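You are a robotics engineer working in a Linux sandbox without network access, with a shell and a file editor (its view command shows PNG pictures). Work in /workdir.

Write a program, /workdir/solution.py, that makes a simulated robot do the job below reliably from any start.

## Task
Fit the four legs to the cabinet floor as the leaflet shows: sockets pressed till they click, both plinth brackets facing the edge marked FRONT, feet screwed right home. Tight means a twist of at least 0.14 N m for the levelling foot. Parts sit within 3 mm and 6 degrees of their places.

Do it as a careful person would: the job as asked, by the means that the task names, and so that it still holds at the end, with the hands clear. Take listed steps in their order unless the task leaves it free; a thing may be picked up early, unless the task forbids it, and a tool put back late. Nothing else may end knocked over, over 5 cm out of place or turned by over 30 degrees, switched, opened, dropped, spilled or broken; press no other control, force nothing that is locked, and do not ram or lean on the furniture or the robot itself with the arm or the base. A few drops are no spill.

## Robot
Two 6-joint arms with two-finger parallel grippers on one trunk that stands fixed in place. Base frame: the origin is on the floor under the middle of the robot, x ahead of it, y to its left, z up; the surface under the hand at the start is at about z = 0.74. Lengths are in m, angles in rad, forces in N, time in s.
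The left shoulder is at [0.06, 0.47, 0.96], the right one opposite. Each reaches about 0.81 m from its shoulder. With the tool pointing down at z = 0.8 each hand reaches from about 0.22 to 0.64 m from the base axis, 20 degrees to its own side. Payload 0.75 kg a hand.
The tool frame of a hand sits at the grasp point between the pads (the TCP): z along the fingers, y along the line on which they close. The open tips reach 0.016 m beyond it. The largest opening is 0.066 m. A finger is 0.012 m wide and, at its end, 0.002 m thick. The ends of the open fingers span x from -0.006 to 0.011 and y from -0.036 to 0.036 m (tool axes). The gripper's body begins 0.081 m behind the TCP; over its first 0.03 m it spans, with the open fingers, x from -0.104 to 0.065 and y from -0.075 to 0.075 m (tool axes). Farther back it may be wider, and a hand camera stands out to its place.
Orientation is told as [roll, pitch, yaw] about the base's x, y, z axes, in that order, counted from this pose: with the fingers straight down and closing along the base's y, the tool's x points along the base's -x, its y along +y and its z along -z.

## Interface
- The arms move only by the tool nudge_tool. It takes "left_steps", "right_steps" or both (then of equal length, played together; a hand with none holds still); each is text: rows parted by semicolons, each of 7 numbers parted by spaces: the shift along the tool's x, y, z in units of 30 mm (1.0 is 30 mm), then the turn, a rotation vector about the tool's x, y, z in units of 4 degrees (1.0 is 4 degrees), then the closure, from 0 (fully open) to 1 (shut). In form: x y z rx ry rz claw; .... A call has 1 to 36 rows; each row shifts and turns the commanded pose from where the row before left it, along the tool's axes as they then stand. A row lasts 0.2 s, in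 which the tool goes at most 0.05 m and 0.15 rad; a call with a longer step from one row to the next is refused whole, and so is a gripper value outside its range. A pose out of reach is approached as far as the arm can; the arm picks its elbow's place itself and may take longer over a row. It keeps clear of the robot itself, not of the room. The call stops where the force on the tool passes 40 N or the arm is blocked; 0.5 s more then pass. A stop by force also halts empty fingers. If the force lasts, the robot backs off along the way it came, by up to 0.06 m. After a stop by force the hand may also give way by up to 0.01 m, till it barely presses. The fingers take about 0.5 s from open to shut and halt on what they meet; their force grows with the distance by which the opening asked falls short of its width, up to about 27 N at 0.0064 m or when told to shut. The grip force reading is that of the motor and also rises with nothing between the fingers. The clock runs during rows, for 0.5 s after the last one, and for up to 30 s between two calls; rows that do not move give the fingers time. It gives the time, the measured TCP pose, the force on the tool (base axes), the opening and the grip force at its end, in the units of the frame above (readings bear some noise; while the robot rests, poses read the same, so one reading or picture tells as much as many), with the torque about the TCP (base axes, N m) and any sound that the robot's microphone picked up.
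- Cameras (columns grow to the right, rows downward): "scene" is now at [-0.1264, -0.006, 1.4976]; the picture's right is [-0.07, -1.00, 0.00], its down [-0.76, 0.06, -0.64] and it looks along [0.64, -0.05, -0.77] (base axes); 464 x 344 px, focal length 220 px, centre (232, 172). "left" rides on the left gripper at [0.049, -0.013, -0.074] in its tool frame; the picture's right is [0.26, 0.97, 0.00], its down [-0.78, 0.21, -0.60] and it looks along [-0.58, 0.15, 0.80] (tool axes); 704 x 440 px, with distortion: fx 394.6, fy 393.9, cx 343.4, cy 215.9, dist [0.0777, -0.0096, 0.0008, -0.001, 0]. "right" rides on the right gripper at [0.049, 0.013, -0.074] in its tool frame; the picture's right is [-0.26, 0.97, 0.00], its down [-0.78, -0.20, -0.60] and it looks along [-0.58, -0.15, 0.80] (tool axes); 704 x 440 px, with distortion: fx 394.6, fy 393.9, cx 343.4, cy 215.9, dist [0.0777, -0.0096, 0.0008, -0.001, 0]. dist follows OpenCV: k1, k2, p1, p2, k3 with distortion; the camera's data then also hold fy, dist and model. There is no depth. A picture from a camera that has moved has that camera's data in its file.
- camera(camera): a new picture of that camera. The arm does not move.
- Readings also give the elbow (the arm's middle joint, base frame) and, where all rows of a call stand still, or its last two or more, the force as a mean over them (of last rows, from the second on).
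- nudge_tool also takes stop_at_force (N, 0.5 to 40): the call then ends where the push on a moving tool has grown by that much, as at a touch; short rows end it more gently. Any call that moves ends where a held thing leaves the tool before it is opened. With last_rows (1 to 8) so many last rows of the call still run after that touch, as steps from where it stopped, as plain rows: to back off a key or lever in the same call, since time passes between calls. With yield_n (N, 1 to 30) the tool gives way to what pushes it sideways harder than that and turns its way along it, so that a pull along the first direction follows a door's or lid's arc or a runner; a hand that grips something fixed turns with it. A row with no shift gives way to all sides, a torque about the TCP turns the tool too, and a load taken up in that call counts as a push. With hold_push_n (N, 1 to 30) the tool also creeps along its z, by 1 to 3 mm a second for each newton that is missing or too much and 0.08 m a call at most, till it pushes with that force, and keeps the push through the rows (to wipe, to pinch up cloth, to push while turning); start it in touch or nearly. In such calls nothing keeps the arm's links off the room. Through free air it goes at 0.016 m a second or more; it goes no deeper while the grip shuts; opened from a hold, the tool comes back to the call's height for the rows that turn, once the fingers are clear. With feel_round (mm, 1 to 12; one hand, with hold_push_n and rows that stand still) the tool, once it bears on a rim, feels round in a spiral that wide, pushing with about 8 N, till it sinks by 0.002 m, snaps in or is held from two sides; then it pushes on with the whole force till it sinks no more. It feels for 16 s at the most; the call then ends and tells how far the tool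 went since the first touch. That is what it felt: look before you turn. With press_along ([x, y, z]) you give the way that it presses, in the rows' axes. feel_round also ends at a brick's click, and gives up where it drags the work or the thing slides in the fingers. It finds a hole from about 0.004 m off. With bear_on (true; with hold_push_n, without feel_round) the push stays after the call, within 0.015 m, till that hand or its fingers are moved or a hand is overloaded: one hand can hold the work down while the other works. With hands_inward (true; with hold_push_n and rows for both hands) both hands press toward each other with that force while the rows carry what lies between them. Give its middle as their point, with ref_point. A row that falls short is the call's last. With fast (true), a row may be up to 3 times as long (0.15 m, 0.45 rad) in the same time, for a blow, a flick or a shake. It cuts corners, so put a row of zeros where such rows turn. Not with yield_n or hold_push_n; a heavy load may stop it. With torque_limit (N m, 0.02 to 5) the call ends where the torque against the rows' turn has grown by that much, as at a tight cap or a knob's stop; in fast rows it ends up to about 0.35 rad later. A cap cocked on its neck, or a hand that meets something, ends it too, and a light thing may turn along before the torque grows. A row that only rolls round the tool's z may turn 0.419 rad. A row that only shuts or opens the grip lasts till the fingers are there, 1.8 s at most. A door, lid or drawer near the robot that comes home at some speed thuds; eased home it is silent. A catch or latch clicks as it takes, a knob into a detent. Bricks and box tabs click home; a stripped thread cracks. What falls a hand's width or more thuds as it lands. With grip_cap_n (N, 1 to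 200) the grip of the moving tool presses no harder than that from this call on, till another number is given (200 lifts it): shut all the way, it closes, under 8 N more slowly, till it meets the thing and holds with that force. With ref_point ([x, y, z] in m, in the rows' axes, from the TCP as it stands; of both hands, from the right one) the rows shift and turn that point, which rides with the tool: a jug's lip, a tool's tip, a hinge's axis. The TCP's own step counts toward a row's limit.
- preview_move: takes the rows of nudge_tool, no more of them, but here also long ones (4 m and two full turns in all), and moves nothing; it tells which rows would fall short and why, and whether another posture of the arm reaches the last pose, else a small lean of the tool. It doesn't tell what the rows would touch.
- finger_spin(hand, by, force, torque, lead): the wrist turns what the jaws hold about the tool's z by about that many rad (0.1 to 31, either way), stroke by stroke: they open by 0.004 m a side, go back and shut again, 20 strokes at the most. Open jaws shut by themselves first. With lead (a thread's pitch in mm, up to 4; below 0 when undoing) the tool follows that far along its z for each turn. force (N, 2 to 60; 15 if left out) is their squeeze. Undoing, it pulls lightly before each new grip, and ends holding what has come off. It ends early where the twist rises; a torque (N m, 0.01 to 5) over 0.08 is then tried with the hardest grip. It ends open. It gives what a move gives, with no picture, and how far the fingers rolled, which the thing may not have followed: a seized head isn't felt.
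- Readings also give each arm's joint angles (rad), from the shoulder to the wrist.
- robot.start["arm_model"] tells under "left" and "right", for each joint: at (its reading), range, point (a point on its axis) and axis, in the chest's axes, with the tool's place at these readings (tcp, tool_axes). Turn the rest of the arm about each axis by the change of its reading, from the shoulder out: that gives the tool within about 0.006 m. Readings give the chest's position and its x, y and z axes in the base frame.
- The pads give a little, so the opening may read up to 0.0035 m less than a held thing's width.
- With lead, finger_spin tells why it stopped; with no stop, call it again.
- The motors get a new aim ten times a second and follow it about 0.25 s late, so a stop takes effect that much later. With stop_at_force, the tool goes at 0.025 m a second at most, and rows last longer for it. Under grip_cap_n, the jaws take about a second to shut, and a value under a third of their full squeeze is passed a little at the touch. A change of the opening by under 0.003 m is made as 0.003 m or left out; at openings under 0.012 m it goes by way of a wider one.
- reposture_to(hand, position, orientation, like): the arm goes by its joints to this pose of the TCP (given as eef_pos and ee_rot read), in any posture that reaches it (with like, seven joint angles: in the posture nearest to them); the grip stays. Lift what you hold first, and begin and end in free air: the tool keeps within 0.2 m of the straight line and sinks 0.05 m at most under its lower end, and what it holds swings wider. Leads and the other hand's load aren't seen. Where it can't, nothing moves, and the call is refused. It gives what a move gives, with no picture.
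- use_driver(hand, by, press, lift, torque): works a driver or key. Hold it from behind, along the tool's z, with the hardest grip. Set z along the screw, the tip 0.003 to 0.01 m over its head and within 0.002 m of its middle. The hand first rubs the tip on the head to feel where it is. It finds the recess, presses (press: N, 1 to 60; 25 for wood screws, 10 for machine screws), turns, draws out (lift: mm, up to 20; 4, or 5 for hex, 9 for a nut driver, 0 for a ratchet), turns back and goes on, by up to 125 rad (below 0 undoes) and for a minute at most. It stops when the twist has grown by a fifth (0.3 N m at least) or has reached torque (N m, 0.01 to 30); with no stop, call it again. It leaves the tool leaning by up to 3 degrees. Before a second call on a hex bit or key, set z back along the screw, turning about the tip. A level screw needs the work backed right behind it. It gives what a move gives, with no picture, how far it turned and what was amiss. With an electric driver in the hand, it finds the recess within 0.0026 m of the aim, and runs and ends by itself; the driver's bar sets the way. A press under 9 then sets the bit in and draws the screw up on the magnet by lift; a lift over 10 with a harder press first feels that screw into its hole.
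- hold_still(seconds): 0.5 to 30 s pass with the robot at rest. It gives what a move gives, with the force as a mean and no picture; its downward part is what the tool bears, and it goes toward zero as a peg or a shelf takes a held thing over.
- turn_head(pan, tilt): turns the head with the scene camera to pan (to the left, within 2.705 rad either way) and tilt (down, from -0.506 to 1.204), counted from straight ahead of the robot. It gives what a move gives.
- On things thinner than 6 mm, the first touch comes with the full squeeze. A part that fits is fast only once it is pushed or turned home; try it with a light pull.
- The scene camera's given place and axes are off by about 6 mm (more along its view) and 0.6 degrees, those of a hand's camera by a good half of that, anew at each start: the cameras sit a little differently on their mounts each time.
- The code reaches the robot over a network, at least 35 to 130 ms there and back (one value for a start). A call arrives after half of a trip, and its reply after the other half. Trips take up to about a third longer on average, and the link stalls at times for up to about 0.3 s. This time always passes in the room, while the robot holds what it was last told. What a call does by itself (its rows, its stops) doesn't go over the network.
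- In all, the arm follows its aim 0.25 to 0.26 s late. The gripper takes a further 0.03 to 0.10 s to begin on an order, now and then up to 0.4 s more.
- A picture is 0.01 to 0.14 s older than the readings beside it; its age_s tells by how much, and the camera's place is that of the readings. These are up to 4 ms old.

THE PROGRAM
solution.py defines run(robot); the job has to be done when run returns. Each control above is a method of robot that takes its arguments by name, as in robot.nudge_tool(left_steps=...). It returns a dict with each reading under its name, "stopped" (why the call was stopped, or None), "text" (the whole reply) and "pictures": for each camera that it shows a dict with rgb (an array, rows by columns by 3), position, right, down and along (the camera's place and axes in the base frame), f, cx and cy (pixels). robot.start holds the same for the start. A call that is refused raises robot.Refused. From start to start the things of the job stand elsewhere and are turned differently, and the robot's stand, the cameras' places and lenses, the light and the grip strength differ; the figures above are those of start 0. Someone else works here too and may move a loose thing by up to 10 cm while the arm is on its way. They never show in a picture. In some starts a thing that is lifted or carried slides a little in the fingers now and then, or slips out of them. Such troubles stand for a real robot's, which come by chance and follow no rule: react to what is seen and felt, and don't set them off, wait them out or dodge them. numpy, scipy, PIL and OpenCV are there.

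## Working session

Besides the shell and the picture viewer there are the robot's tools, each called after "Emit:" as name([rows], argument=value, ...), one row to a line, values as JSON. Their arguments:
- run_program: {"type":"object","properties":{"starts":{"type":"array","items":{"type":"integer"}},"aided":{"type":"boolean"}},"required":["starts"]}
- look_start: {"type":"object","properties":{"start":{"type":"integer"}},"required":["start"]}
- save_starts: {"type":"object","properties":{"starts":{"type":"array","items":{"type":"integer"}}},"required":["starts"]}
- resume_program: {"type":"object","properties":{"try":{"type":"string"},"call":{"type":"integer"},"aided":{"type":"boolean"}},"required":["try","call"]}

Start 0 reads:
time_s: 0.0
left_eef_pos: [0.3285, 0.1291, 1.0003]
left_ee_rot: [0.017, 0.014, -0.005]
left_wrist_force: [0.8, -0.4, -0.8]
left_ft_torque: [0.0, 0.02, -0.01]
left_opening: 0.066
left_gripper_force: 0.1
left_joint angles: [0.902, 0.279, 0.0, 1.398, 0.0, 1.487, 0.897]
left_elbow: [0.147, 0.3601, 1.2319]
right_eef_pos: [0.3263, -0.135, 1.0085]
right_ee_rot: [-0.016, 0.014, 0.005]
right_wrist_force: [0.5, -0.2, 0.5]
right_ft_torque: [-0.02, 0.02, -0.04]
right_opening: 0.066
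right_gripper_force: 0.1
right_joint angles: [0.899, 0.255, 0.0, 1.407, 0.0, 1.503, 0.894]
right_elbow: [0.143, -0.3659, 1.2351]
chest position: [0.0001, -0.0002, 0.96]
chest axes: [[1.0, 0.0, 0.0], [0.0, 1.0, 0.0], [0.0, 0.0, 1.0]]
head pan, tilt: [-0.073, 0.873]
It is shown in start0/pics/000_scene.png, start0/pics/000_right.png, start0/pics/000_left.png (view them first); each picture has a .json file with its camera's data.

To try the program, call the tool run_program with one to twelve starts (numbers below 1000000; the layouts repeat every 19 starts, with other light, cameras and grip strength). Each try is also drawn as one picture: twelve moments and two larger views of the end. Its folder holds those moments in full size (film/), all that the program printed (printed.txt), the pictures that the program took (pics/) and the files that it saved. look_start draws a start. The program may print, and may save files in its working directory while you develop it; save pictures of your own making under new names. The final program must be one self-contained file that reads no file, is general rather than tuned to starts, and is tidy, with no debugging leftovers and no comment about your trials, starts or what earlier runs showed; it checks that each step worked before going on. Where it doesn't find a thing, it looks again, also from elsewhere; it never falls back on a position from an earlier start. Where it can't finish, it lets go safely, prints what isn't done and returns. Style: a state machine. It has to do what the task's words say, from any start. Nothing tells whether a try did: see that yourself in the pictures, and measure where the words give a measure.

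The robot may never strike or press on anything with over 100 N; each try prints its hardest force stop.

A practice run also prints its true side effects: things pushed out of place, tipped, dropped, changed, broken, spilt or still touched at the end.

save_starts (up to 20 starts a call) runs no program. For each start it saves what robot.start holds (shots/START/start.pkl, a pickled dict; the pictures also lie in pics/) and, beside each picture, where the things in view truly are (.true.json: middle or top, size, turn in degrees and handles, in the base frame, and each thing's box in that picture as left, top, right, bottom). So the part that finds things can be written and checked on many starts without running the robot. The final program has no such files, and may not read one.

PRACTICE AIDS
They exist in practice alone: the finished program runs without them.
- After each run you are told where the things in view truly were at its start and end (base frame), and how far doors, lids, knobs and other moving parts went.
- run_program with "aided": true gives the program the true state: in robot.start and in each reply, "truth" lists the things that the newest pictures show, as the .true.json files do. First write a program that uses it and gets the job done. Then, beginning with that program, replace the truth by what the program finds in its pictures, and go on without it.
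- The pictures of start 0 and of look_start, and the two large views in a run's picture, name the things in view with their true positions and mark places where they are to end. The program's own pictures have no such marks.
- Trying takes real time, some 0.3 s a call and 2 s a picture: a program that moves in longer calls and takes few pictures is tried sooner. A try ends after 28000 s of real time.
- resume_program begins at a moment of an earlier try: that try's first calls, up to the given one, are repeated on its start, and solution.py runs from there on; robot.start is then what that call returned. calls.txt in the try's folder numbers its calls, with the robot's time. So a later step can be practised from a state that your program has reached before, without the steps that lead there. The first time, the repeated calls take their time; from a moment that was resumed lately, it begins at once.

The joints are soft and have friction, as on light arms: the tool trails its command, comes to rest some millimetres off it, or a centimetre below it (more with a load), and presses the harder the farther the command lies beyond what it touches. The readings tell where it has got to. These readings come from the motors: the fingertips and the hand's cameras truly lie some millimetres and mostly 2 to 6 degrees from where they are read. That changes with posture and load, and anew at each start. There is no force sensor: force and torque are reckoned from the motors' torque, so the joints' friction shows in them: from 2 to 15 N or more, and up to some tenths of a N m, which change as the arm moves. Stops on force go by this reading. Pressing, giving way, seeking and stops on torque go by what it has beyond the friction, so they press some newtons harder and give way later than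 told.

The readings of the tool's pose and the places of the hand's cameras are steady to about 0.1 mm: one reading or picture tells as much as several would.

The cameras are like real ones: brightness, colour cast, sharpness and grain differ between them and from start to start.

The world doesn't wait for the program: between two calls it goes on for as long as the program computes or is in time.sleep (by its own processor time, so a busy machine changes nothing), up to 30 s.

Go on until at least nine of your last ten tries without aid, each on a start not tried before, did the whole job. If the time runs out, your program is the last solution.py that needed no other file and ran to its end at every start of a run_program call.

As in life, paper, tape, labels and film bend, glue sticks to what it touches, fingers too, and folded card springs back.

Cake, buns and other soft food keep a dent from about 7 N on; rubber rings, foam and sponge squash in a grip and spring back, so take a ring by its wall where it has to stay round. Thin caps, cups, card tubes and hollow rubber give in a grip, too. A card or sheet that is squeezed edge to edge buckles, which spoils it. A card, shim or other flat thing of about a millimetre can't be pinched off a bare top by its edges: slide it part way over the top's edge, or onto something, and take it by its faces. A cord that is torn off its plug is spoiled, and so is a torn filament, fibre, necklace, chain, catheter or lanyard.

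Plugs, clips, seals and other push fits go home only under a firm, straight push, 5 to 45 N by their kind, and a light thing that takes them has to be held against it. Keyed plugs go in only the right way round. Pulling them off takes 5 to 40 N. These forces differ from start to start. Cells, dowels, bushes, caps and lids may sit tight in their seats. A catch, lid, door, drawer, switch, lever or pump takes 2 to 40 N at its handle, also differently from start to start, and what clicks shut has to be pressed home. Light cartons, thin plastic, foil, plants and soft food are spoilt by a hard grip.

```bash
cd /workdir; ls -laR . | head -50; cat start0/pics/*.json; nproc; free -g; python3 -c "import cv2, scipy, numpy, sys; print(cv2.__version__, scipy.__version__, numpy.__version__, sys.version)"
```

```text
.:
total 16
drwxr-xr-x  4 agent agent 4096 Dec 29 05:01 .
drwxr-xr-x 22 root  root  4096 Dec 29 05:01 ..
drwxr-xr-x  2 agent agent 4096 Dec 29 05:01 pics
drwxr-xr-x  3 agent agent 4096 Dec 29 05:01 start0

./pics:
total 8
drwxr-xr-x 2 agent agent 4096 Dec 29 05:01 .
drwxr-xr-x 4 agent agent 4096 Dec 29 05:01 ..

./start0:
total 12
drwxr-xr-x 3 agent agent 4096 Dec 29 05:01 .
drwxr-xr-x 4 agent agent 4096 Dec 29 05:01 ..
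drwxr-xr-x 2 agent agent 4096 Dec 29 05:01 pics

./start0/pics:
total 1160
drwxr-xr-x 2 agent agent   4096 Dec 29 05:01 .
drwxr-xr-x 3 agent agent   4096 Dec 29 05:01 ..
-rw-r--r-- 1 agent agent    272 Jan  1  1970 000_left.json
-rw-r--r-- 1 agent agent 458044 Jan  1  1970 000_left.png
-rw-r--r-- 1 agent agent    277 Jan  1  1970 000_right.json
-rw-r--r-- 1 agent agent 451806 Jan  1  1970 000_right.png
-rw-r--r-- 1 agent agent    199 Jan  1  1970 000_scene.json
-rw-r--r-- 1 agent agent 252102 Jan  1  1970 000_scene.png
{"position": [0.2815, 0.1147, 1.074], "right": [-0.2502, 0.968, 0.0201], "down": [0.7844, 0.1905, 0.5902], "along": [0.5676, 0.1633, -0.807], "f": 394.6, "cx": 343.4, "cy": 215.9, "fy": 393.9, "dist": [0.0777, -0.0096, 0.0008, -0.001, 0], "model": "radial", "age_s": 0.04}{"position": [0.279, -0.1225, 1.083], "right": [0.2514, 0.9677, -0.0192], "down": [0.7838, -0.1919, 0.5906], "along": [0.5679, -0.1635, -0.8067], "f": 394.6, "cx": 343.4, "cy": 215.9, "fy": 393.9, "dist": [0.0777, -0.0096, 0.0008, -0.001, 0], "model": "radial", "age_s": 0.038}{"position": [-0.1264, -0.006, 1.4976], "right": [-0.0735, -0.9973, 0.0], "down": [-0.7638, 0.0563, -0.643], "along": [0.6412, -0.0473, -0.7659], "f": 219.9, "cx": 232.0, "cy": 172.0, "age_s": 0.045}2
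               total        used        free      shared  buff/cache   available
Mem:               3           0           3           0           0           3
Swap:              0           0           0
4.12.0 1.16.1 2.3.5 3.13.15 (main, Aug  5 2026, 12:25:43) [GCC 15.3.0]
```

View /workdir/start0/pics/000_scene.png

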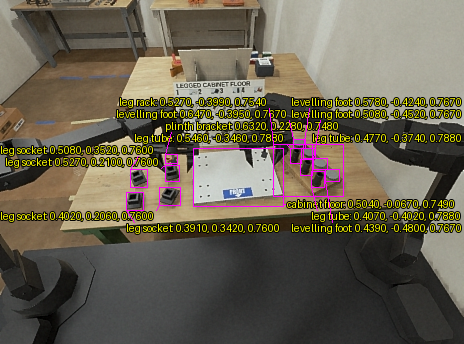

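View /workdir/start0/pics/000_right.png

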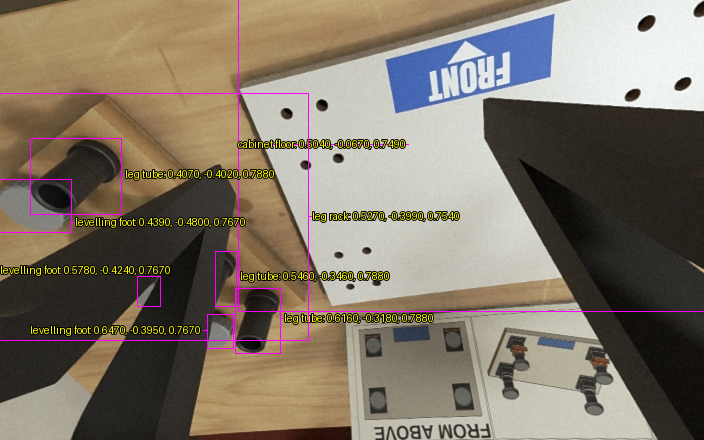

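View /workdir/start0/pics/000_left.png

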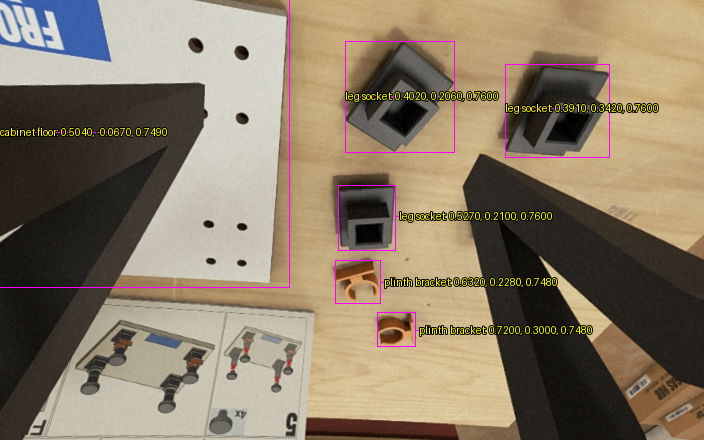

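Emit:
save_starts(starts=[0,1,2,3,4,5,6,7,8,9,10,11,12,13,14,15,16,17,18])

```text
shots/0: start.pkl, pics/000_scene.true.json, pics/000_right.true.json, pics/000_left.true.json
shots/1: start.pkl, pics/000_scene.true.json, pics/000_right.true.json, pics/000_left.true.json
shots/2: start.pkl, pics/000_scene.true.json, pics/000_right.true.json, pics/000_left.true.json
shots/3: start.pkl, pics/000_scene.true.json, pics/000_right.true.json, pics/000_left.true.json
shots/4: start.pkl, pics/000_scene.true.json, pics/000_right.true.json, pics/000_left.true.json
shots/5: start.pkl, pics/000_scene.true.json, pics/000_right.true.json, pics/000_left.true.json
shots/6: start.pkl, pics/000_scene.true.json, pics/000_right.true.json, pics/000_left.true.json
shots/7: start.pkl, pics/000_scene.true.json, pics/000_right.true.json, pics/000_left.true.json
shots/8: start.pkl, pics/000_scene.true.json, pics/000_right.true.json, pics/000_left.true.json
shots/9: start.pkl, pics/000_scene.true.json, pics/000_right.true.json, pics/000_left.true.json
shots/10: start.pkl, pics/000_scene.true.json, pics/000_right.true.json, pics/000_left.true.json
shots/11: start.pkl, pics/000_scene.true.json, pics/000_right.true.json, pics/000_left.true.json
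shots/12: start.pkl, pics/000_scene.true.json, pics/000_right.true.json, pics/000_left.true.json
shots/13: start.pkl, pics/000_scene.true.json, pics/000_right.true.json, pics/000_left.true.json
shots/14: start.pkl, pics/000_scene.true.json, pics/000_right.true.json, pics/000_left.true.json
shots/15: start.pkl, pics/000_scene.true.json, pics/000_right.true.json, pics/000_left.true.json
shots/16: start.pkl, pics/000_scene.true.json, pics/000_right.true.json, pics/000_left.true.json
shots/17: start.pkl, pics/000_scene.true.json, pics/000_right.true.json, pics/000_left.true.json
shots/18: start.pkl, pics/000_scene.true.json, pics/000_right.true.json, pics/000_left.true.json
```

Emit:
look_start(start=1)

```text
time_s: 0.0
left_eef_pos: [0.3613, 0.2103, 0.9868]
left_ee_rot: [0.014, 0.016, -0.002]
left_wrist_force: [0.1, 0.4, -0.7]
left_ft_torque: [0.03, 0.02, -0.02]
left_opening: 0.066
left_gripper_force: 0.1
left_joint angles: [0.712, 0.166, 0.0, 1.606, 0.0, 1.393, 0.71]
left_elbow: [0.1421, 0.399, 1.2459]
right_eef_pos: [0.371, -0.1892, 0.986]
right_ee_rot: [-0.014, 0.017, 0.005]
right_wrist_force: [0.3, 0.0, 0.6]
right_ft_torque: [-0.01, 0.0, 0.0]
right_opening: 0.066
right_gripper_force: 0.2
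right_joint angles: [0.733, 0.236, 0.0, 1.508, 0.002, 1.421, 0.728]
right_elbow: [0.155, -0.3841, 1.2383]
chest position: [0.0, 0.0002, 0.9598]
chest axes: [[1.0, 0.0, 0.0], [0.0, 1.0, 0.0], [0.0, 0.0, 1.0]]
head pan, tilt: [-0.101, 0.983]
pictures: runs/002_start1/pics/000_scene.png, runs/002_start1/pics/000_right.png, runs/002_start1/pics/000_left.png
```

```bash
cd /workdir; cat shots/0/pics/000_scene.true.json; echo; python3 -c "
import pickle
d=pickle.load(open('shots/0/start.pkl','rb'))
for k,v in d.items():
    if k!='pictures': print(k,':',v)
for k,v in d['pictures'].items(): print(k,{a:(b if a!='rgb' else b.shape) for a,b in v.items()})
"; pip list 2>/dev/null
```

```text
{"time_s": 0.0, "things": [{"name": "cabinet floor", "centre": [0.504, -0.067, 0.749], "size": [0.364, 0.28, 0.018], "yaw": -87.0, "tilt": 0, "foot_top_z": [0.74, 0.758], "box": [193, 148, 283, 206]}, {"name": "leg tube", "centre": [0.407, -0.402, 0.788], "size": [0.04, 0.04, 0.085], "yaw": -68.0, "tilt": 0, "foot_top_z": [0.746, 0.831], "box": [311, 171, 324, 187]}, {"name": "leg tube", "centre": [0.477, -0.374, 0.788], "size": [0.04, 0.04, 0.085], "yaw": -68.0, "tilt": 0, "foot_top_z": [0.746, 0.831], "box": [300, 159, 312, 175]}, {"name": "leg tube", "centre": [0.546, -0.346, 0.788], "size": [0.04, 0.04, 0.085], "yaw": -68.0, "tilt": 0, "foot_top_z": [0.746, 0.831], "box": [290, 148, 301, 163]}, {"name": "leg tube", "centre": [0.616, -0.318, 0.788], "size": [0.04, 0.04, 0.085], "yaw": -68.0, "tilt": 0, "foot_top_z": [0.746, 0.831]}, {"name": "plinth bracket", "centre": [0.632, 0.228, 0.748], "size": [0.048, 0.047, 0.016], "yaw": -60.0, "tilt": 0, "foot_top_z": [0.74, 0.756], "box": [165, 154, 177, 163]}, {"name": "plinth bracket", "centre": [0.72, 0.3, 0.748], "size": [0.048, 0.047, 0.016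], "yaw": -158.0, "tilt": 0, "foot_top_z": [0.74, 0.756]}, {"name": "leg socket", "centre": [0.402, 0.206, 0.76], "size": [0.056, 0.076, 0.041], "yaw": -114.0, "tilt": 0, "foot_top_z": [0.74, 0.781], "box": [159, 187, 180, 205]}, {"name": "levelling foot", "centre": [0.439, -0.48, 0.767], "size": [0.053, 0.053, 0.042], "yaw": -68.0, "tilt": 0, "foot_top_z": [0.746, 0.788], "box": [325, 169, 339, 181]}, {"name": "leg socket", "centre": [0.391, 0.342, 0.76], "size": [0.056, 0.076, 0.041], "yaw": -86.0, "tilt": 0, "foot_top_z": [0.74, 0.781], "box": [126, 192, 143, 210]}, {"name": "levelling foot", "centre": [0.508, -0.452, 0.767], "size": [0.053, 0.053, 0.042], "yaw": -68.0, "tilt": 0, "foot_top_z": [0.746, 0.788], "box": [313, 158, 327, 169]}, {"name": "leg socket", "centre": [0.527, 0.21, 0.76], "size": [0.056, 0.076, 0.041], "yaw": -76.0, "tilt": 0, "foot_top_z": [0.74, 0.781], "box": [165, 165, 179, 181]}, {"name": "levelling foot", "centre": [0.578, -0.424, 0.767], "size": [0.053, 0.053, 0.042], "yaw": -68.0, "tilt": 0, "foot_top_z": [0.746, 0.788], "box": [303, 148, 315, 158]}, {"name": "leg socket", "centre": [0.508, 0.352, 0.76], "size": [0.056, 0.076, 0.041], "yaw": -64.0, "tilt": 0, "foot_top_z": [0.74, 0.781], "box": [130, 169, 147, 187]}, {"name": "levelling foot", "centre": [0.647, -0.395, 0.767], "size": [0.053, 0.053, 0.042], "yaw": -68.0, "tilt": 0, "foot_top_z": [0.746, 0.788], "box": [293, 139, 305, 148]}, {"name": "leg rack", "centre": [0.527, -0.399, 0.754], "size": [0.16, 0.29, 0.028], "yaw": -68.0, "tilt": 0, "foot_top_z": [0.74, 0.768], "box": [273, 144, 343, 196]}]}
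stopped : None
text : time_s: 0.0
left_eef_pos: [0.3285, 0.1291, 1.0003]
left_ee_rot: [0.017, 0.014, -0.005]
left_wrist_force: [0.8, -0.4, -0.8]
left_ft_torque: [0.0, 0.02, -0.01]
left_opening: 0.066
left_gripper_force: 0.1
left_joint angles: [0.902, 0.279, 0.0, 1.398, 0.0, 1.487, 0.897]
left_elbow: [0.147, 0.3601, 1.2319]
right_eef_pos: [0.3263, -0.135, 1.0085]
right_ee_rot: [-0.016, 0.014, 0.005]
right_wrist_force: [0.5, -0.2, 0.5]
right_ft_torque: [-0.02, 0.02, -0.04]
right_opening: 0.066
right_gripper_force: 0.1
right_joint angles: [0.899, 0.255, 0.0, 1.407, 0.0, 1.503, 0.894]
right_elbow: [0.143, -0.3659, 1.2351]
chest position: [0.0001, -0.0002, 0.96]
chest axes: [[1.0, 0.0, 0.0], [0.0, 1.0, 0.0], [0.0, 0.0, 1.0]]
head pan, tilt: [-0.073, 0.873]
time_s : 0.0
left_eef_pos : [0.3285, 0.1291, 1.0003]
left_ee_rot : [0.017, 0.014, -0.005]
left_wrist_force : [0.8, -0.4, -0.8]
left_ft_torque : [0.0, 0.02, -0.01]
left_opening : 0.066
left_gripper_force : 0.1
left_joint angles : [0.902, 0.279, 0.0, 1.398, 0.0, 1.487, 0.897]
left_elbow : [0.147, 0.3601, 1.2319]
right_eef_pos : [0.3263, -0.135, 1.0085]
right_ee_rot : [-0.016, 0.014, 0.005]
right_wrist_force : [0.5, -0.2, 0.5]
right_ft_torque : [-0.02, 0.02, -0.04]
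right_opening : 0.066
right_gripper_force : 0.1
right_joint angles : [0.899, 0.255, 0.0, 1.407, 0.0, 1.503, 0.894]
right_elbow : [0.143, -0.3659, 1.2351]
chest position : [0.0001, -0.0002, 0.96]
chest axes : [[1.0, 0.0, 0.0], [0.0, 1.0, 0.0], [0.0, 0.0, 1.0]]
head pan, tilt : [-0.073, 0.873]
arm_model : {'left': {'at': [0.90321, 0.2796, 0.0, 1.39783, 0.00052, 1.48667, 0.89675], 'range': [[-3.05433, 3.05433], [-1.81514, 1.22173], [0.0, 0.0], [0.03491, 3.10669], [-3.05433, 3.05433], [-1.8326, 2.19911], [-3.05433, 3.05433]], 'point': [[0.06, 0.47, -0.048], [0.06, 0.47, 0.0], [0.06, 0.47, 0.0], [0.1467, 0.36, 0.2719], [0.2698, 0.2039, 0.2506], [0.3314, 0.1258, 0.24], [0.3299, 0.1276, 0.1353]], 'axis': [[0.0, 0.0, -1.0], [0.7853, 0.6192, 0.0], [0.0, 0.0, 0.0], [0.7853, 0.6192, 0.0], [-0.6156, 0.7808, 0.1064], [0.7852, 0.6192, -0.0006], [0.0143, -0.0172, 0.9997]], 'slides': [False, False, False, False, False, False, False], 'tcp': [0.3286, 0.1292, 0.0403], 'tool_axes': [[-0.9999, 0.0054, 0.0136], [0.0057, 0.9998, 0.0172], [-0.0136, 0.0172, -0.9998]]}, 'right': {'at': [0.89919, 0.25517, 0.0, 1.40604, 0.00052, 1.50203, 0.89291], 'range': [[-3.05433, 3.05433], [-1.81514, 1.22173], [0.0, 0.0], [0.03491, 3.10669], [-3.05433, 3.05433], [-1.8326, 2.19911], [-3.05433, 3.05433]], 'point': [[0.06, -0.47, -0.048], [0.06, -0.47, 0.0], [0.06, -0.47, 0.0], [0.143, -0.3656, 0.2753], [0.2669, -0.2097, 0.2572], [0.3289, -0.1317, 0.2482], [0.3275, -0.1335, 0.1435]], 'axis': [[0.0, 0.0, 1.0], [-0.7828, 0.6223, 0.0], [0.0, 0.0, 0.0], [-0.7828, 0.6223, 0.0], [0.6197, 0.7796, -0.0903], [-0.7828, 0.6223, 0.0004], [-0.0138, -0.0166, -0.9998]], 'slides': [False, False, False, False, False, False, False], 'tcp': [0.3262, -0.1351, 0.0485], 'tool_axes': [[-0.9999, -0.0052, 0.0131], [-0.0054, 0.9998, -0.0166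], [-0.013, -0.0166, -0.9998]]}}
scene {'position': array([-0.1264, -0.006 ,  1.4976]), 'right': array([-0.0735, -0.9973,  0.    ]), 'down': array([-0.7638,  0.0563, -0.643 ]), 'along': array([ 0.6412, -0.0473, -0.7659]), 'f': 219.9, 'cx': 232.0, 'cy': 172.0, 'age_s': 0.045, 'rgb': (344, 464, 3)}
right {'position': array([ 0.279 , -0.1225,  1.083 ]), 'right': array([ 0.2514,  0.9677, -0.0192]), 'down': array([ 0.7838, -0.1919,  0.5906]), 'along': array([ 0.5679, -0.1635, -0.8067]), 'f': 394.6, 'cx': 343.4, 'cy': 215.9, 'fy': 393.9, 'dist': array([ 0.0777, -0.0096,  0.0008, -0.001 ,  0.    ]), 'model': 'radial', 'age_s': 0.038, 'rgb': (440, 704, 3)}
left {'position': array([0.2815, 0.1147, 1.074 ]), 'right': array([-0.2502,  0.968 ,  0.0201]), 'down': array([0.7844, 0.1905, 0.5902]), 'along': array([ 0.5676,  0.1633, -0.807 ]), 'f': 394.6, 'cx': 343.4, 'cy': 215.9, 'fy': 393.9, 'dist': array([ 0.0777, -0.0096,  0.0008, -0.001 ,  0.    ]), 'model': 'radial', 'age_s': 0.04, 'rgb': (440, 704, 3)}
```

```bash
cd /workdir; mkdir -p tmp; python3 -c "
import cv2, numpy as np
ims=[cv2.imread(f'shots/{i}/pics/000_scene.png') for i in range(19)]
print([i.shape for i in ims])
cv2.imwrite('tmp/s0.png', cv2.resize(ims[0][30:260,90:370],None,fx=5,fy=5,interpolation=cv2.INTER_CUBIC))
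ims.append(ims[0]*0)
rows=[np.hstack([im[20:270,40:430] for im in ims[i*4:i*4+4]]) for i in range(5)]
cv2.imwrite('tmp/all.png', np.vstack(rows))
"
```

```text
[(344, 464, 3), (344, 464, 3), (344, 464, 3), (344, 464, 3), (344, 464, 3), (344, 464, 3), (344, 464, 3), (344, 464, 3), (344, 464, 3), (344, 464, 3), (344, 464, 3), (344, 464, 3), (344, 464, 3), (344, 464, 3), (344, 464, 3), (344, 464, 3), (344, 464, 3), (344, 464, 3), (344, 464, 3)]
```

View /workdir/tmp/s0.png

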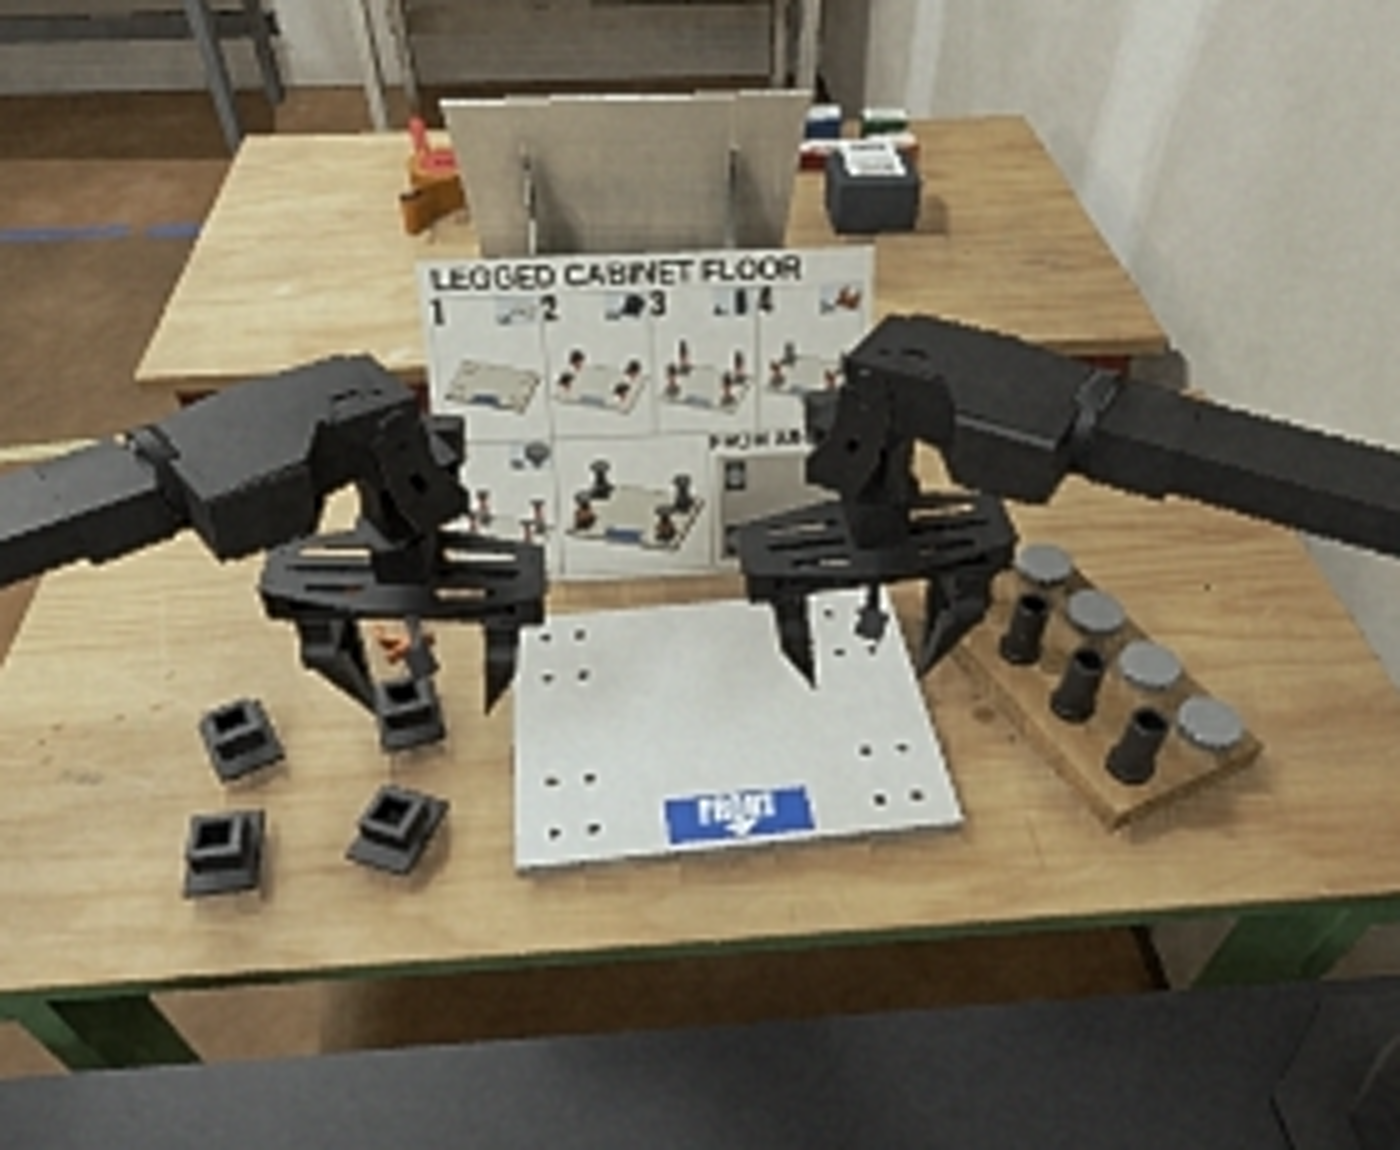

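View /workdir/tmp/all.png

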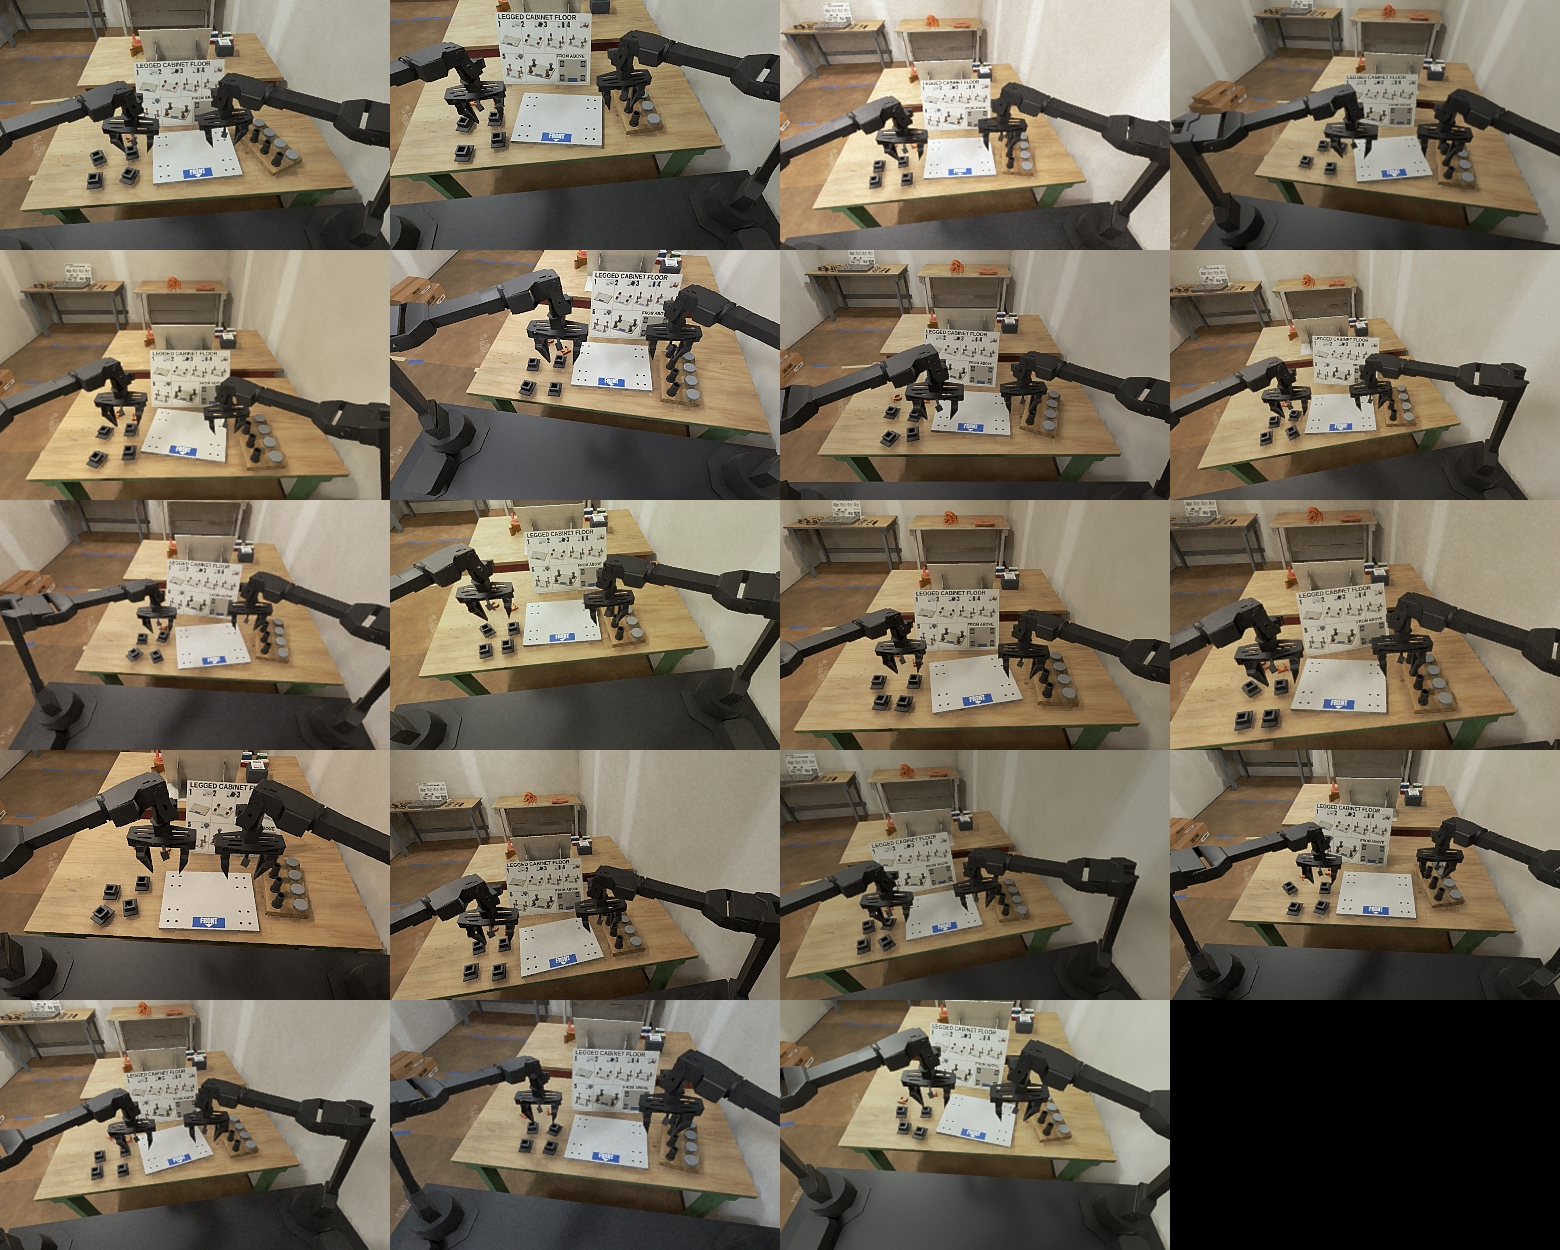

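```bash
cd /workdir; python3 -c "
import json,pickle
for i in range(19):
    th={}
    for c in ['scene','left','right']:
        for t in json.load(open(f'shots/{i}/pics/000_{c}.true.json'))['things']:
            th[(t['name'],tuple(t['centre']))]=t
    d=pickle.load(open(f'shots/{i}/start.pkl','rb'))
    print(i, d['left_eef_pos'], d['right_eef_pos'], d['chest position'], d['pictures']['scene']['position'], d['pictures']['scene']['f'], d['pictures']['left']['f'],d['arm_model']['left']['point'][1])
    for n in ['cabinet floor','leg rack','leg socket','plinth bracket']:
        print('    ',n,[(t['centre'],t['yaw']) for k,t in th.items() if k[0]==n], set(tuple(t['size']) for k,t in th.items() if k[0]==n))
    print('    ', set((k[0],tuple(t['size'])) for k,t in th.items() if k[0] not in ['cabinet floor','leg rack','leg socket','plinth bracket']))
"
```

```text
0 [0.3285, 0.1291, 1.0003] [0.3263, -0.135, 1.0085] [0.0001, -0.0002, 0.96] [-0.1264 -0.006   1.4976] 219.9 394.6 [0.06, 0.47, 0.0]
     cabinet floor [([0.504, -0.067, 0.749], -87.0)] {(0.364, 0.28, 0.018)}
     leg rack [([0.527, -0.399, 0.754], -68.0)] {(0.16, 0.29, 0.028)}
     leg socket [([0.402, 0.206, 0.76], -114.0), ([0.391, 0.342, 0.76], -86.0), ([0.527, 0.21, 0.76], -76.0), ([0.508, 0.352, 0.76], -64.0)] {(0.056, 0.076, 0.041)}
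     plinth bracket [([0.632, 0.228, 0.748], -60.0), ([0.72, 0.3, 0.748], -158.0)] {(0.048, 0.047, 0.016)}
     {('leg tube', (0.04, 0.04, 0.085)), ('levelling foot', (0.053, 0.053, 0.042))}
1 [0.3613, 0.2103, 0.9868] [0.371, -0.1892, 0.986] [0.0, 0.0002, 0.9598] [-0.1333 -0.0075  1.4891] 226.6 394.6 [0.06, 0.47, 0.0]
     cabinet floor [([0.549, 0.004, 0.749], -100.0)] {(0.364, 0.28, 0.018)}
     leg rack [([0.584, -0.336, 0.754], -86.0)] {(0.16, 0.29, 0.028)}
     leg socket [([0.454, 0.256, 0.76], -88.0), ([0.403, 0.38, 0.76], -98.0), ([0.567, 0.277, 0.76], -96.0), ([0.549, 0.399, 0.76], -107.0)] {(0.056, 0.076, 0.041)}
     plinth bracket [([0.669, 0.277, 0.748], -74.0), ([0.694, 0.387, 0.748], -105.0)] {(0.048, 0.047, 0.016)}
     {('leg tube', (0.04, 0.04, 0.085)), ('levelling foot', (0.053, 0.053, 0.042))}
2 [0.3193, 0.153, 1.0412] [0.3156, -0.1589, 1.0594] [-0.0, 0.0, 0.96] [-0.1232 -0.0104  1.5032] 183.2 394.6 [0.06, 0.47, 0.0]
     cabinet floor [([0.566, -0.025, 0.749], -93.0)] {(0.364, 0.28, 0.018)}
     leg rack [([0.552, -0.341, 0.754], -102.0)] {(0.16, 0.29, 0.028)}
     leg socket [([0.441, 0.245, 0.76], -86.0), ([0.443, 0.395, 0.76], -82.0), ([0.557, 0.279, 0.76], -84.0), ([0.541, 0.4, 0.76], -87.0)] {(0.056, 0.076, 0.041)}
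     plinth bracket [([0.692, 0.235, 0.748], -66.0), ([0.693, 0.36, 0.748], -122.0)] {(0.048, 0.047, 0.016)}
     {('leg tube', (0.04, 0.04, 0.085)), ('levelling foot', (0.053, 0.053, 0.042))}
3 [0.2665, 0.1131, 1.0629] [0.3199, -0.1502, 1.0448] [-0.0001, 0.0, 0.9599] [-0.1242  0.0139  1.5024] 191.3 394.6 [0.06, 0.47, 0.0]
     cabinet floor [([0.55, -0.008, 0.749], -75.0)] {(0.364, 0.28, 0.018)}
     leg rack [([0.565, -0.328, 0.754], -91.0)] {(0.16, 0.29, 0.028)}
     leg socket [([0.426, 0.277, 0.76], -84.0), ([0.448, 0.412, 0.76], -95.0), ([0.576, 0.258, 0.76], -96.0), ([0.572, 0.359, 0.76], -86.0)] {(0.056, 0.076, 0.041)}
     plinth bracket [([0.687, 0.281, 0.748], -58.0), ([0.7, 0.374, 0.748], -141.0)] {(0.048, 0.047, 0.016)}
     {('leg tube', (0.04, 0.04, 0.085)), ('levelling foot', (0.053, 0.053, 0.042))}
4 [0.368, 0.1975, 1.0254] [0.3951, -0.1302, 0.9503] [-0.0, -0.0001, 0.9598] [-1.1750e-01 -1.4000e-03  1.5126e+00] 213.3 394.6 [0.06, 0.47, 0.0]
     cabinet floor [([0.565, 0.008, 0.749], -100.0)] {(0.364, 0.28, 0.018)}
     leg rack [([0.511, -0.308, 0.754], -88.0)] {(0.16, 0.29, 0.028)}
     leg socket [([0.451, 0.26, 0.76], -87.0), ([0.419, 0.387, 0.76], -113.0), ([0.582, 0.28, 0.76], -90.0), ([0.569, 0.399, 0.76], -106.0)] {(0.056, 0.076, 0.041)}
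     plinth bracket [([0.682, 0.271, 0.748], -79.0), ([0.702, 0.367, 0.748], -123.0)] {(0.048, 0.047, 0.016)}
     {('leg tube', (0.04, 0.04, 0.085)), ('levelling foot', (0.053, 0.053, 0.042))}
5 [0.2618, 0.1231, 1.0665] [0.3711, -0.1909, 1.0101] [0.0, -0.0002, 0.9599] [-0.1364  0.0104  1.4862] 200.1 394.6 [0.06, 0.47, 0.0]
     cabinet floor [([0.545, -0.039, 0.749], -87.0)] {(0.364, 0.28, 0.018)}
     leg rack [([0.516, -0.35, 0.754], -92.0)] {(0.16, 0.29, 0.028)}
     leg socket [([0.36, 0.201, 0.76], -86.0), ([0.348, 0.324, 0.76], -99.0), ([0.523, 0.213, 0.76], -89.0), ([0.484, 0.336, 0.76], -85.0)] {(0.056, 0.076, 0.041)}
     plinth bracket [([0.612, 0.207, 0.748], -49.0), ([0.666, 0.305, 0.748], -119.0)] {(0.048, 0.047, 0.016)}
     {('leg tube', (0.04, 0.04, 0.085)), ('levelling foot', (0.053, 0.053, 0.042))}
6 [0.2745, 0.0928, 1.0618] [0.3774, -0.1764, 0.9785] [-0.0001, 0.0001, 0.96] [-1.2140e-01 -2.0000e-04  1.5052e+00] 204.1 394.6 [0.06, 0.47, 0.0]
     cabinet floor [([0.581, -0.011, 0.749], -95.0)] {(0.364, 0.28, 0.018)}
     leg rack [([0.581, -0.36, 0.754], -111.0)] {(0.16, 0.29, 0.028)}
     leg socket [([0.435, 0.259, 0.76], -77.0), ([0.41, 0.354, 0.76], -118.0), ([0.546, 0.269, 0.76], -104.0), ([0.564, 0.388, 0.76], -103.0)] {(0.056, 0.076, 0.041)}
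     plinth bracket [([0.668, 0.238, 0.748], -88.0), ([0.679, 0.397, 0.748], -140.0)] {(0.048, 0.047, 0.016)}
     {('leg tube', (0.04, 0.04, 0.085)), ('levelling foot', (0.053, 0.053, 0.042))}
7 [0.3235, 0.143, 1.0182] [0.3261, -0.1349, 0.9996] [0.0, -0.0003, 0.9599] [-0.1237 -0.0168  1.5041] 174.9 394.6 [0.06, 0.47, 0.0]
     cabinet floor [([0.537, -0.022, 0.749], -98.0)] {(0.364, 0.28, 0.018)}
     leg rack [([0.523, -0.345, 0.754], -99.0)] {(0.16, 0.29, 0.028)}
     leg socket [([0.443, 0.24, 0.76], -67.0), ([0.433, 0.365, 0.76], -82.0), ([0.556, 0.236, 0.76], -107.0), ([0.532, 0.339, 0.76], -90.0)] {(0.056, 0.076, 0.041)}
     plinth bracket [([0.743, 0.262, 0.748], -75.0), ([0.669, 0.291, 0.748], -111.0)] {(0.048, 0.047, 0.016)}
     {('leg tube', (0.04, 0.04, 0.085)), ('levelling foot', (0.053, 0.053, 0.042))}
8 [0.3863, 0.1576, 0.951] [0.3743, -0.1834, 0.9982] [0.0001, -0.0001, 0.96] [-0.1292  0.0039  1.4937] 176.6 394.6 [0.06, 0.47, 0.0]
     cabinet floor [([0.486, -0.068, 0.749], -80.0)] {(0.364, 0.28, 0.018)}
     leg rack [([0.542, -0.399, 0.754], -97.0)] {(0.16, 0.29, 0.028)}
     leg socket [([0.385, 0.206, 0.76], -60.0), ([0.39, 0.32, 0.76], -130.0), ([0.518, 0.192, 0.76], -106.0), ([0.498, 0.304, 0.76], -86.0)] {(0.056, 0.076, 0.041)}
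     plinth bracket [([0.606, 0.205, 0.748], -87.0), ([0.722, 0.278, 0.748], -121.0)] {(0.048, 0.047, 0.016)}
     {('leg tube', (0.04, 0.04, 0.085)), ('levelling foot', (0.053, 0.053, 0.042))}
9 [0.3562, 0.2194, 1.0355] [0.325, -0.137, 0.9966] [0.0, 0.0001, 0.9601] [-0.1327 -0.0082  1.4901] 197.0 394.6 [0.06, 0.47, 0.0]
     cabinet floor [([0.572, 0.023, 0.749], -92.0)] {(0.364, 0.28, 0.018)}
     leg rack [([0.534, -0.27, 0.754], -86.0)] {(0.16, 0.29, 0.028)}
     leg socket [([0.441, 0.278, 0.76], -83.0), ([0.429, 0.375, 0.76], -79.0), ([0.548, 0.259, 0.76], -80.0), ([0.551, 0.385, 0.76], -57.0)] {(0.056, 0.076, 0.041)}
     plinth bracket [([0.707, 0.278, 0.748], -63.0), ([0.731, 0.378, 0.748], -120.0)] {(0.048, 0.047, 0.016)}
     {('leg tube', (0.04, 0.04, 0.085)), ('levelling foot', (0.053, 0.053, 0.042))}
10 [0.4202, 0.2049, 0.9715] [0.385, -0.1585, 0.9745] [-0.0003, -0.0001, 0.9599] [-0.1185 -0.0019  1.5104] 228.9 394.6 [0.06, 0.47, 0.0]
     cabinet floor [([0.56, -0.017, 0.749], -81.0)] {(0.364, 0.28, 0.018)}
     leg rack [([0.57, -0.368, 0.754], -94.0)] {(0.16, 0.29, 0.028)}
     leg socket [([0.44, 0.259, 0.76], -99.0), ([0.45, 0.349, 0.76], -98.0), ([0.556, 0.236, 0.76], -93.0), ([0.556, 0.392, 0.76], -90.0)] {(0.056, 0.076, 0.041)}
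     plinth bracket [([0.69, 0.247, 0.748], -66.0), ([0.753, 0.352, 0.748], -102.0)] {(0.048, 0.047, 0.016)}
     {('leg tube', (0.04, 0.04, 0.085)), ('levelling foot', (0.053, 0.053, 0.042))}
11 [0.3158, 0.1596, 1.0646] [0.318, -0.1549, 1.0471] [-0.0001, 0.0001, 0.96] [-0.1187 -0.0102  1.5112] 238.2 394.6 [0.06, 0.47, 0.0]
     cabinet floor [([0.553, 0.003, 0.749], -100.0)] {(0.364, 0.28, 0.018)}
     leg rack [([0.518, -0.345, 0.754], -92.0)] {(0.16, 0.29, 0.028)}
     leg socket [([0.414, 0.275, 0.76], -91.0), ([0.417, 0.371, 0.76], -84.0), ([0.562, 0.257, 0.76], -81.0), ([0.566, 0.378, 0.76], -51.0)] {(0.056, 0.076, 0.041)}
     plinth bracket [([0.684, 0.272, 0.748], -69.0), ([0.702, 0.353, 0.748], -125.0)] {(0.048, 0.047, 0.016)}
     {('leg tube', (0.04, 0.04, 0.085)), ('levelling foot', (0.053, 0.053, 0.042))}
12 [0.274, 0.0934, 1.073] [0.2717, -0.0981, 1.0668] [0.0, 0.0001, 0.9601] [-0.1307  0.0038  1.4919] 230.2 394.6 [0.06, 0.47, 0.0]
     cabinet floor [([0.416, -0.03, 0.749], -89.0)] {(0.364, 0.28, 0.018)}
     leg rack [] set()
     leg socket [([0.356, 0.271, 0.76], -73.0), ([0.317, 0.369, 0.76], -121.0), ([0.479, 0.245, 0.76], -87.0), ([0.426, 0.362, 0.76], -90.0)] {(0.056, 0.076, 0.041)}
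     plinth bracket [([0.697, 0.174, 0.748], -97.0), ([0.707, 0.303, 0.748], -140.0)] {(0.048, 0.047, 0.016)}
     {('leg tube', (0.04, 0.04, 0.085)), ('levelling foot', (0.053, 0.053, 0.042))}
13 [0.312, 0.1667, 1.0553] [0.3156, -0.1593, 1.0449] [-0.0002, -0.0, 0.96] [-0.1186 -0.015   1.5129] 196.6 394.6 [0.06, 0.47, 0.0]
     cabinet floor [([0.521, -0.013, 0.749], -84.0)] {(0.364, 0.28, 0.018)}
     leg rack [([0.549, -0.326, 0.754], -88.0)] {(0.16, 0.29, 0.028)}
     leg socket [([0.405, 0.249, 0.76], -84.0), ([0.425, 0.366, 0.76], -81.0), ([0.55, 0.245, 0.76], -82.0), ([0.556, 0.364, 0.76], -75.0)] {(0.056, 0.076, 0.041)}
     plinth bracket [([0.646, 0.238, 0.748], -72.0), ([0.669, 0.318, 0.748], -118.0)] {(0.048, 0.047, 0.016)}
     {('leg tube', (0.04, 0.04, 0.085)), ('levelling foot', (0.053, 0.053, 0.042))}
14 [0.3226, 0.1452, 0.9983] [0.3258, -0.135, 0.9976] [-0.0, -0.0001, 0.96] [-0.1245 -0.0178  1.5031] 187.9 394.6 [0.06, 0.47, 0.0]
     cabinet floor [([0.549, -0.006, 0.749], -88.0)] {(0.364, 0.28, 0.018)}
     leg rack [([0.557, -0.369, 0.754], -94.0)] {(0.16, 0.29, 0.028)}
     leg socket [([0.411, 0.26, 0.76], -60.0), ([0.416, 0.358, 0.76], -81.0), ([0.521, 0.259, 0.76], -110.0), ([0.523, 0.353, 0.76], -78.0)] {(0.056, 0.076, 0.041)}
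     plinth bracket [([0.644, 0.27, 0.748], -84.0), ([0.693, 0.398, 0.748], -151.0)] {(0.048, 0.047, 0.016)}
     {('leg tube', (0.04, 0.04, 0.085)), ('levelling foot', (0.053, 0.053, 0.042))}
15 [0.38, 0.1727, 0.9772] [0.4242, -0.2365, 0.9809] [-0.0, 0.0001, 0.9599] [-0.1283  0.0035  1.495 ] 196.6 394.6 [0.06, 0.47, 0.0]
     cabinet floor [([0.523, -0.035, 0.749], -91.0)] {(0.364, 0.28, 0.018)}
     leg rack [([0.607, -0.348, 0.754], -79.0)] {(0.16, 0.29, 0.028)}
     leg socket [([0.421, 0.223, 0.76], -105.0), ([0.406, 0.347, 0.76], -99.0), ([0.543, 0.227, 0.76], -87.0), ([0.534, 0.407, 0.76], -47.0)] {(0.056, 0.076, 0.041)}
     plinth bracket [([0.665, 0.225, 0.748], -32.0), ([0.634, 0.355, 0.748], -140.0)] {(0.048, 0.047, 0.016)}
     {('leg tube', (0.04, 0.04, 0.085)), ('levelling foot', (0.053, 0.053, 0.042))}
16 [0.3346, 0.1137, 1.0088] [0.3282, -0.1291, 1.0237] [0.0001, -0.0, 0.9599] [-0.1263 -0.0121  1.4988] 179.1 394.6 [0.06, 0.47, 0.0]
     cabinet floor [([0.563, -0.007, 0.749], -78.0)] {(0.364, 0.28, 0.018)}
     leg rack [([0.583, -0.365, 0.754], -84.0)] {(0.16, 0.29, 0.028)}
     leg socket [([0.433, 0.256, 0.76], -79.0), ([0.437, 0.381, 0.76], -80.0), ([0.561, 0.257, 0.76], -79.0), ([0.542, 0.386, 0.76], -77.0)] {(0.056, 0.076, 0.041)}
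     plinth bracket [([0.66, 0.25, 0.748], -82.0), ([0.693, 0.345, 0.748], -135.0)] {(0.048, 0.047, 0.016)}
     {('leg tube', (0.04, 0.04, 0.085)), ('levelling foot', (0.053, 0.053, 0.042))}
17 [0.4063, 0.2123, 0.9825] [0.3139, -0.1624, 1.0741] [-0.0002, 0.0, 0.96] [-0.1286  0.0105  1.4953] 209.1 394.6 [0.06, 0.47, 0.0]
     cabinet floor [([0.549, -0.035, 0.749], -92.0)] {(0.364, 0.28, 0.018)}
     leg rack [] set()
     leg socket [([0.459, 0.222, 0.76], -98.0), ([0.455, 0.336, 0.76], -87.0), ([0.575, 0.227, 0.76], -107.0), ([0.569, 0.336, 0.76], -78.0)] {(0.056, 0.076, 0.041)}
     plinth bracket [([0.712, 0.277, 0.748], -70.0), ([0.672, 0.404, 0.748], -117.0)] {(0.048, 0.047, 0.016)}
     {('leg tube', (0.04, 0.04, 0.085)), ('levelling foot', (0.053, 0.053, 0.042))}
18 [0.3191, 0.153, 1.0574] [0.2664, -0.1125, 1.0695] [0.0001, -0.0001, 0.9597] [-0.1344  0.0037  1.4878] 192.9 394.6 [0.06, 0.47, 0.0]
     cabinet floor [([0.544, -0.004, 0.749], -101.0)] {(0.364, 0.28, 0.018)}
     leg rack [] set()
     leg socket [([0.427, 0.274, 0.76], -101.0), ([0.451, 0.358, 0.76], -92.0), ([0.565, 0.27, 0.76], -86.0), ([0.556, 0.397, 0.76], -82.0)] {(0.056, 0.076, 0.041)}
     plinth bracket [([0.72, 0.258, 0.748], -81.0), ([0.654, 0.414, 0.748], -101.0)] {(0.048, 0.047, 0.016)}
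     {('leg tube', (0.04, 0.04, 0.085)), ('levelling foot', (0.053, 0.053, 0.042))}
```

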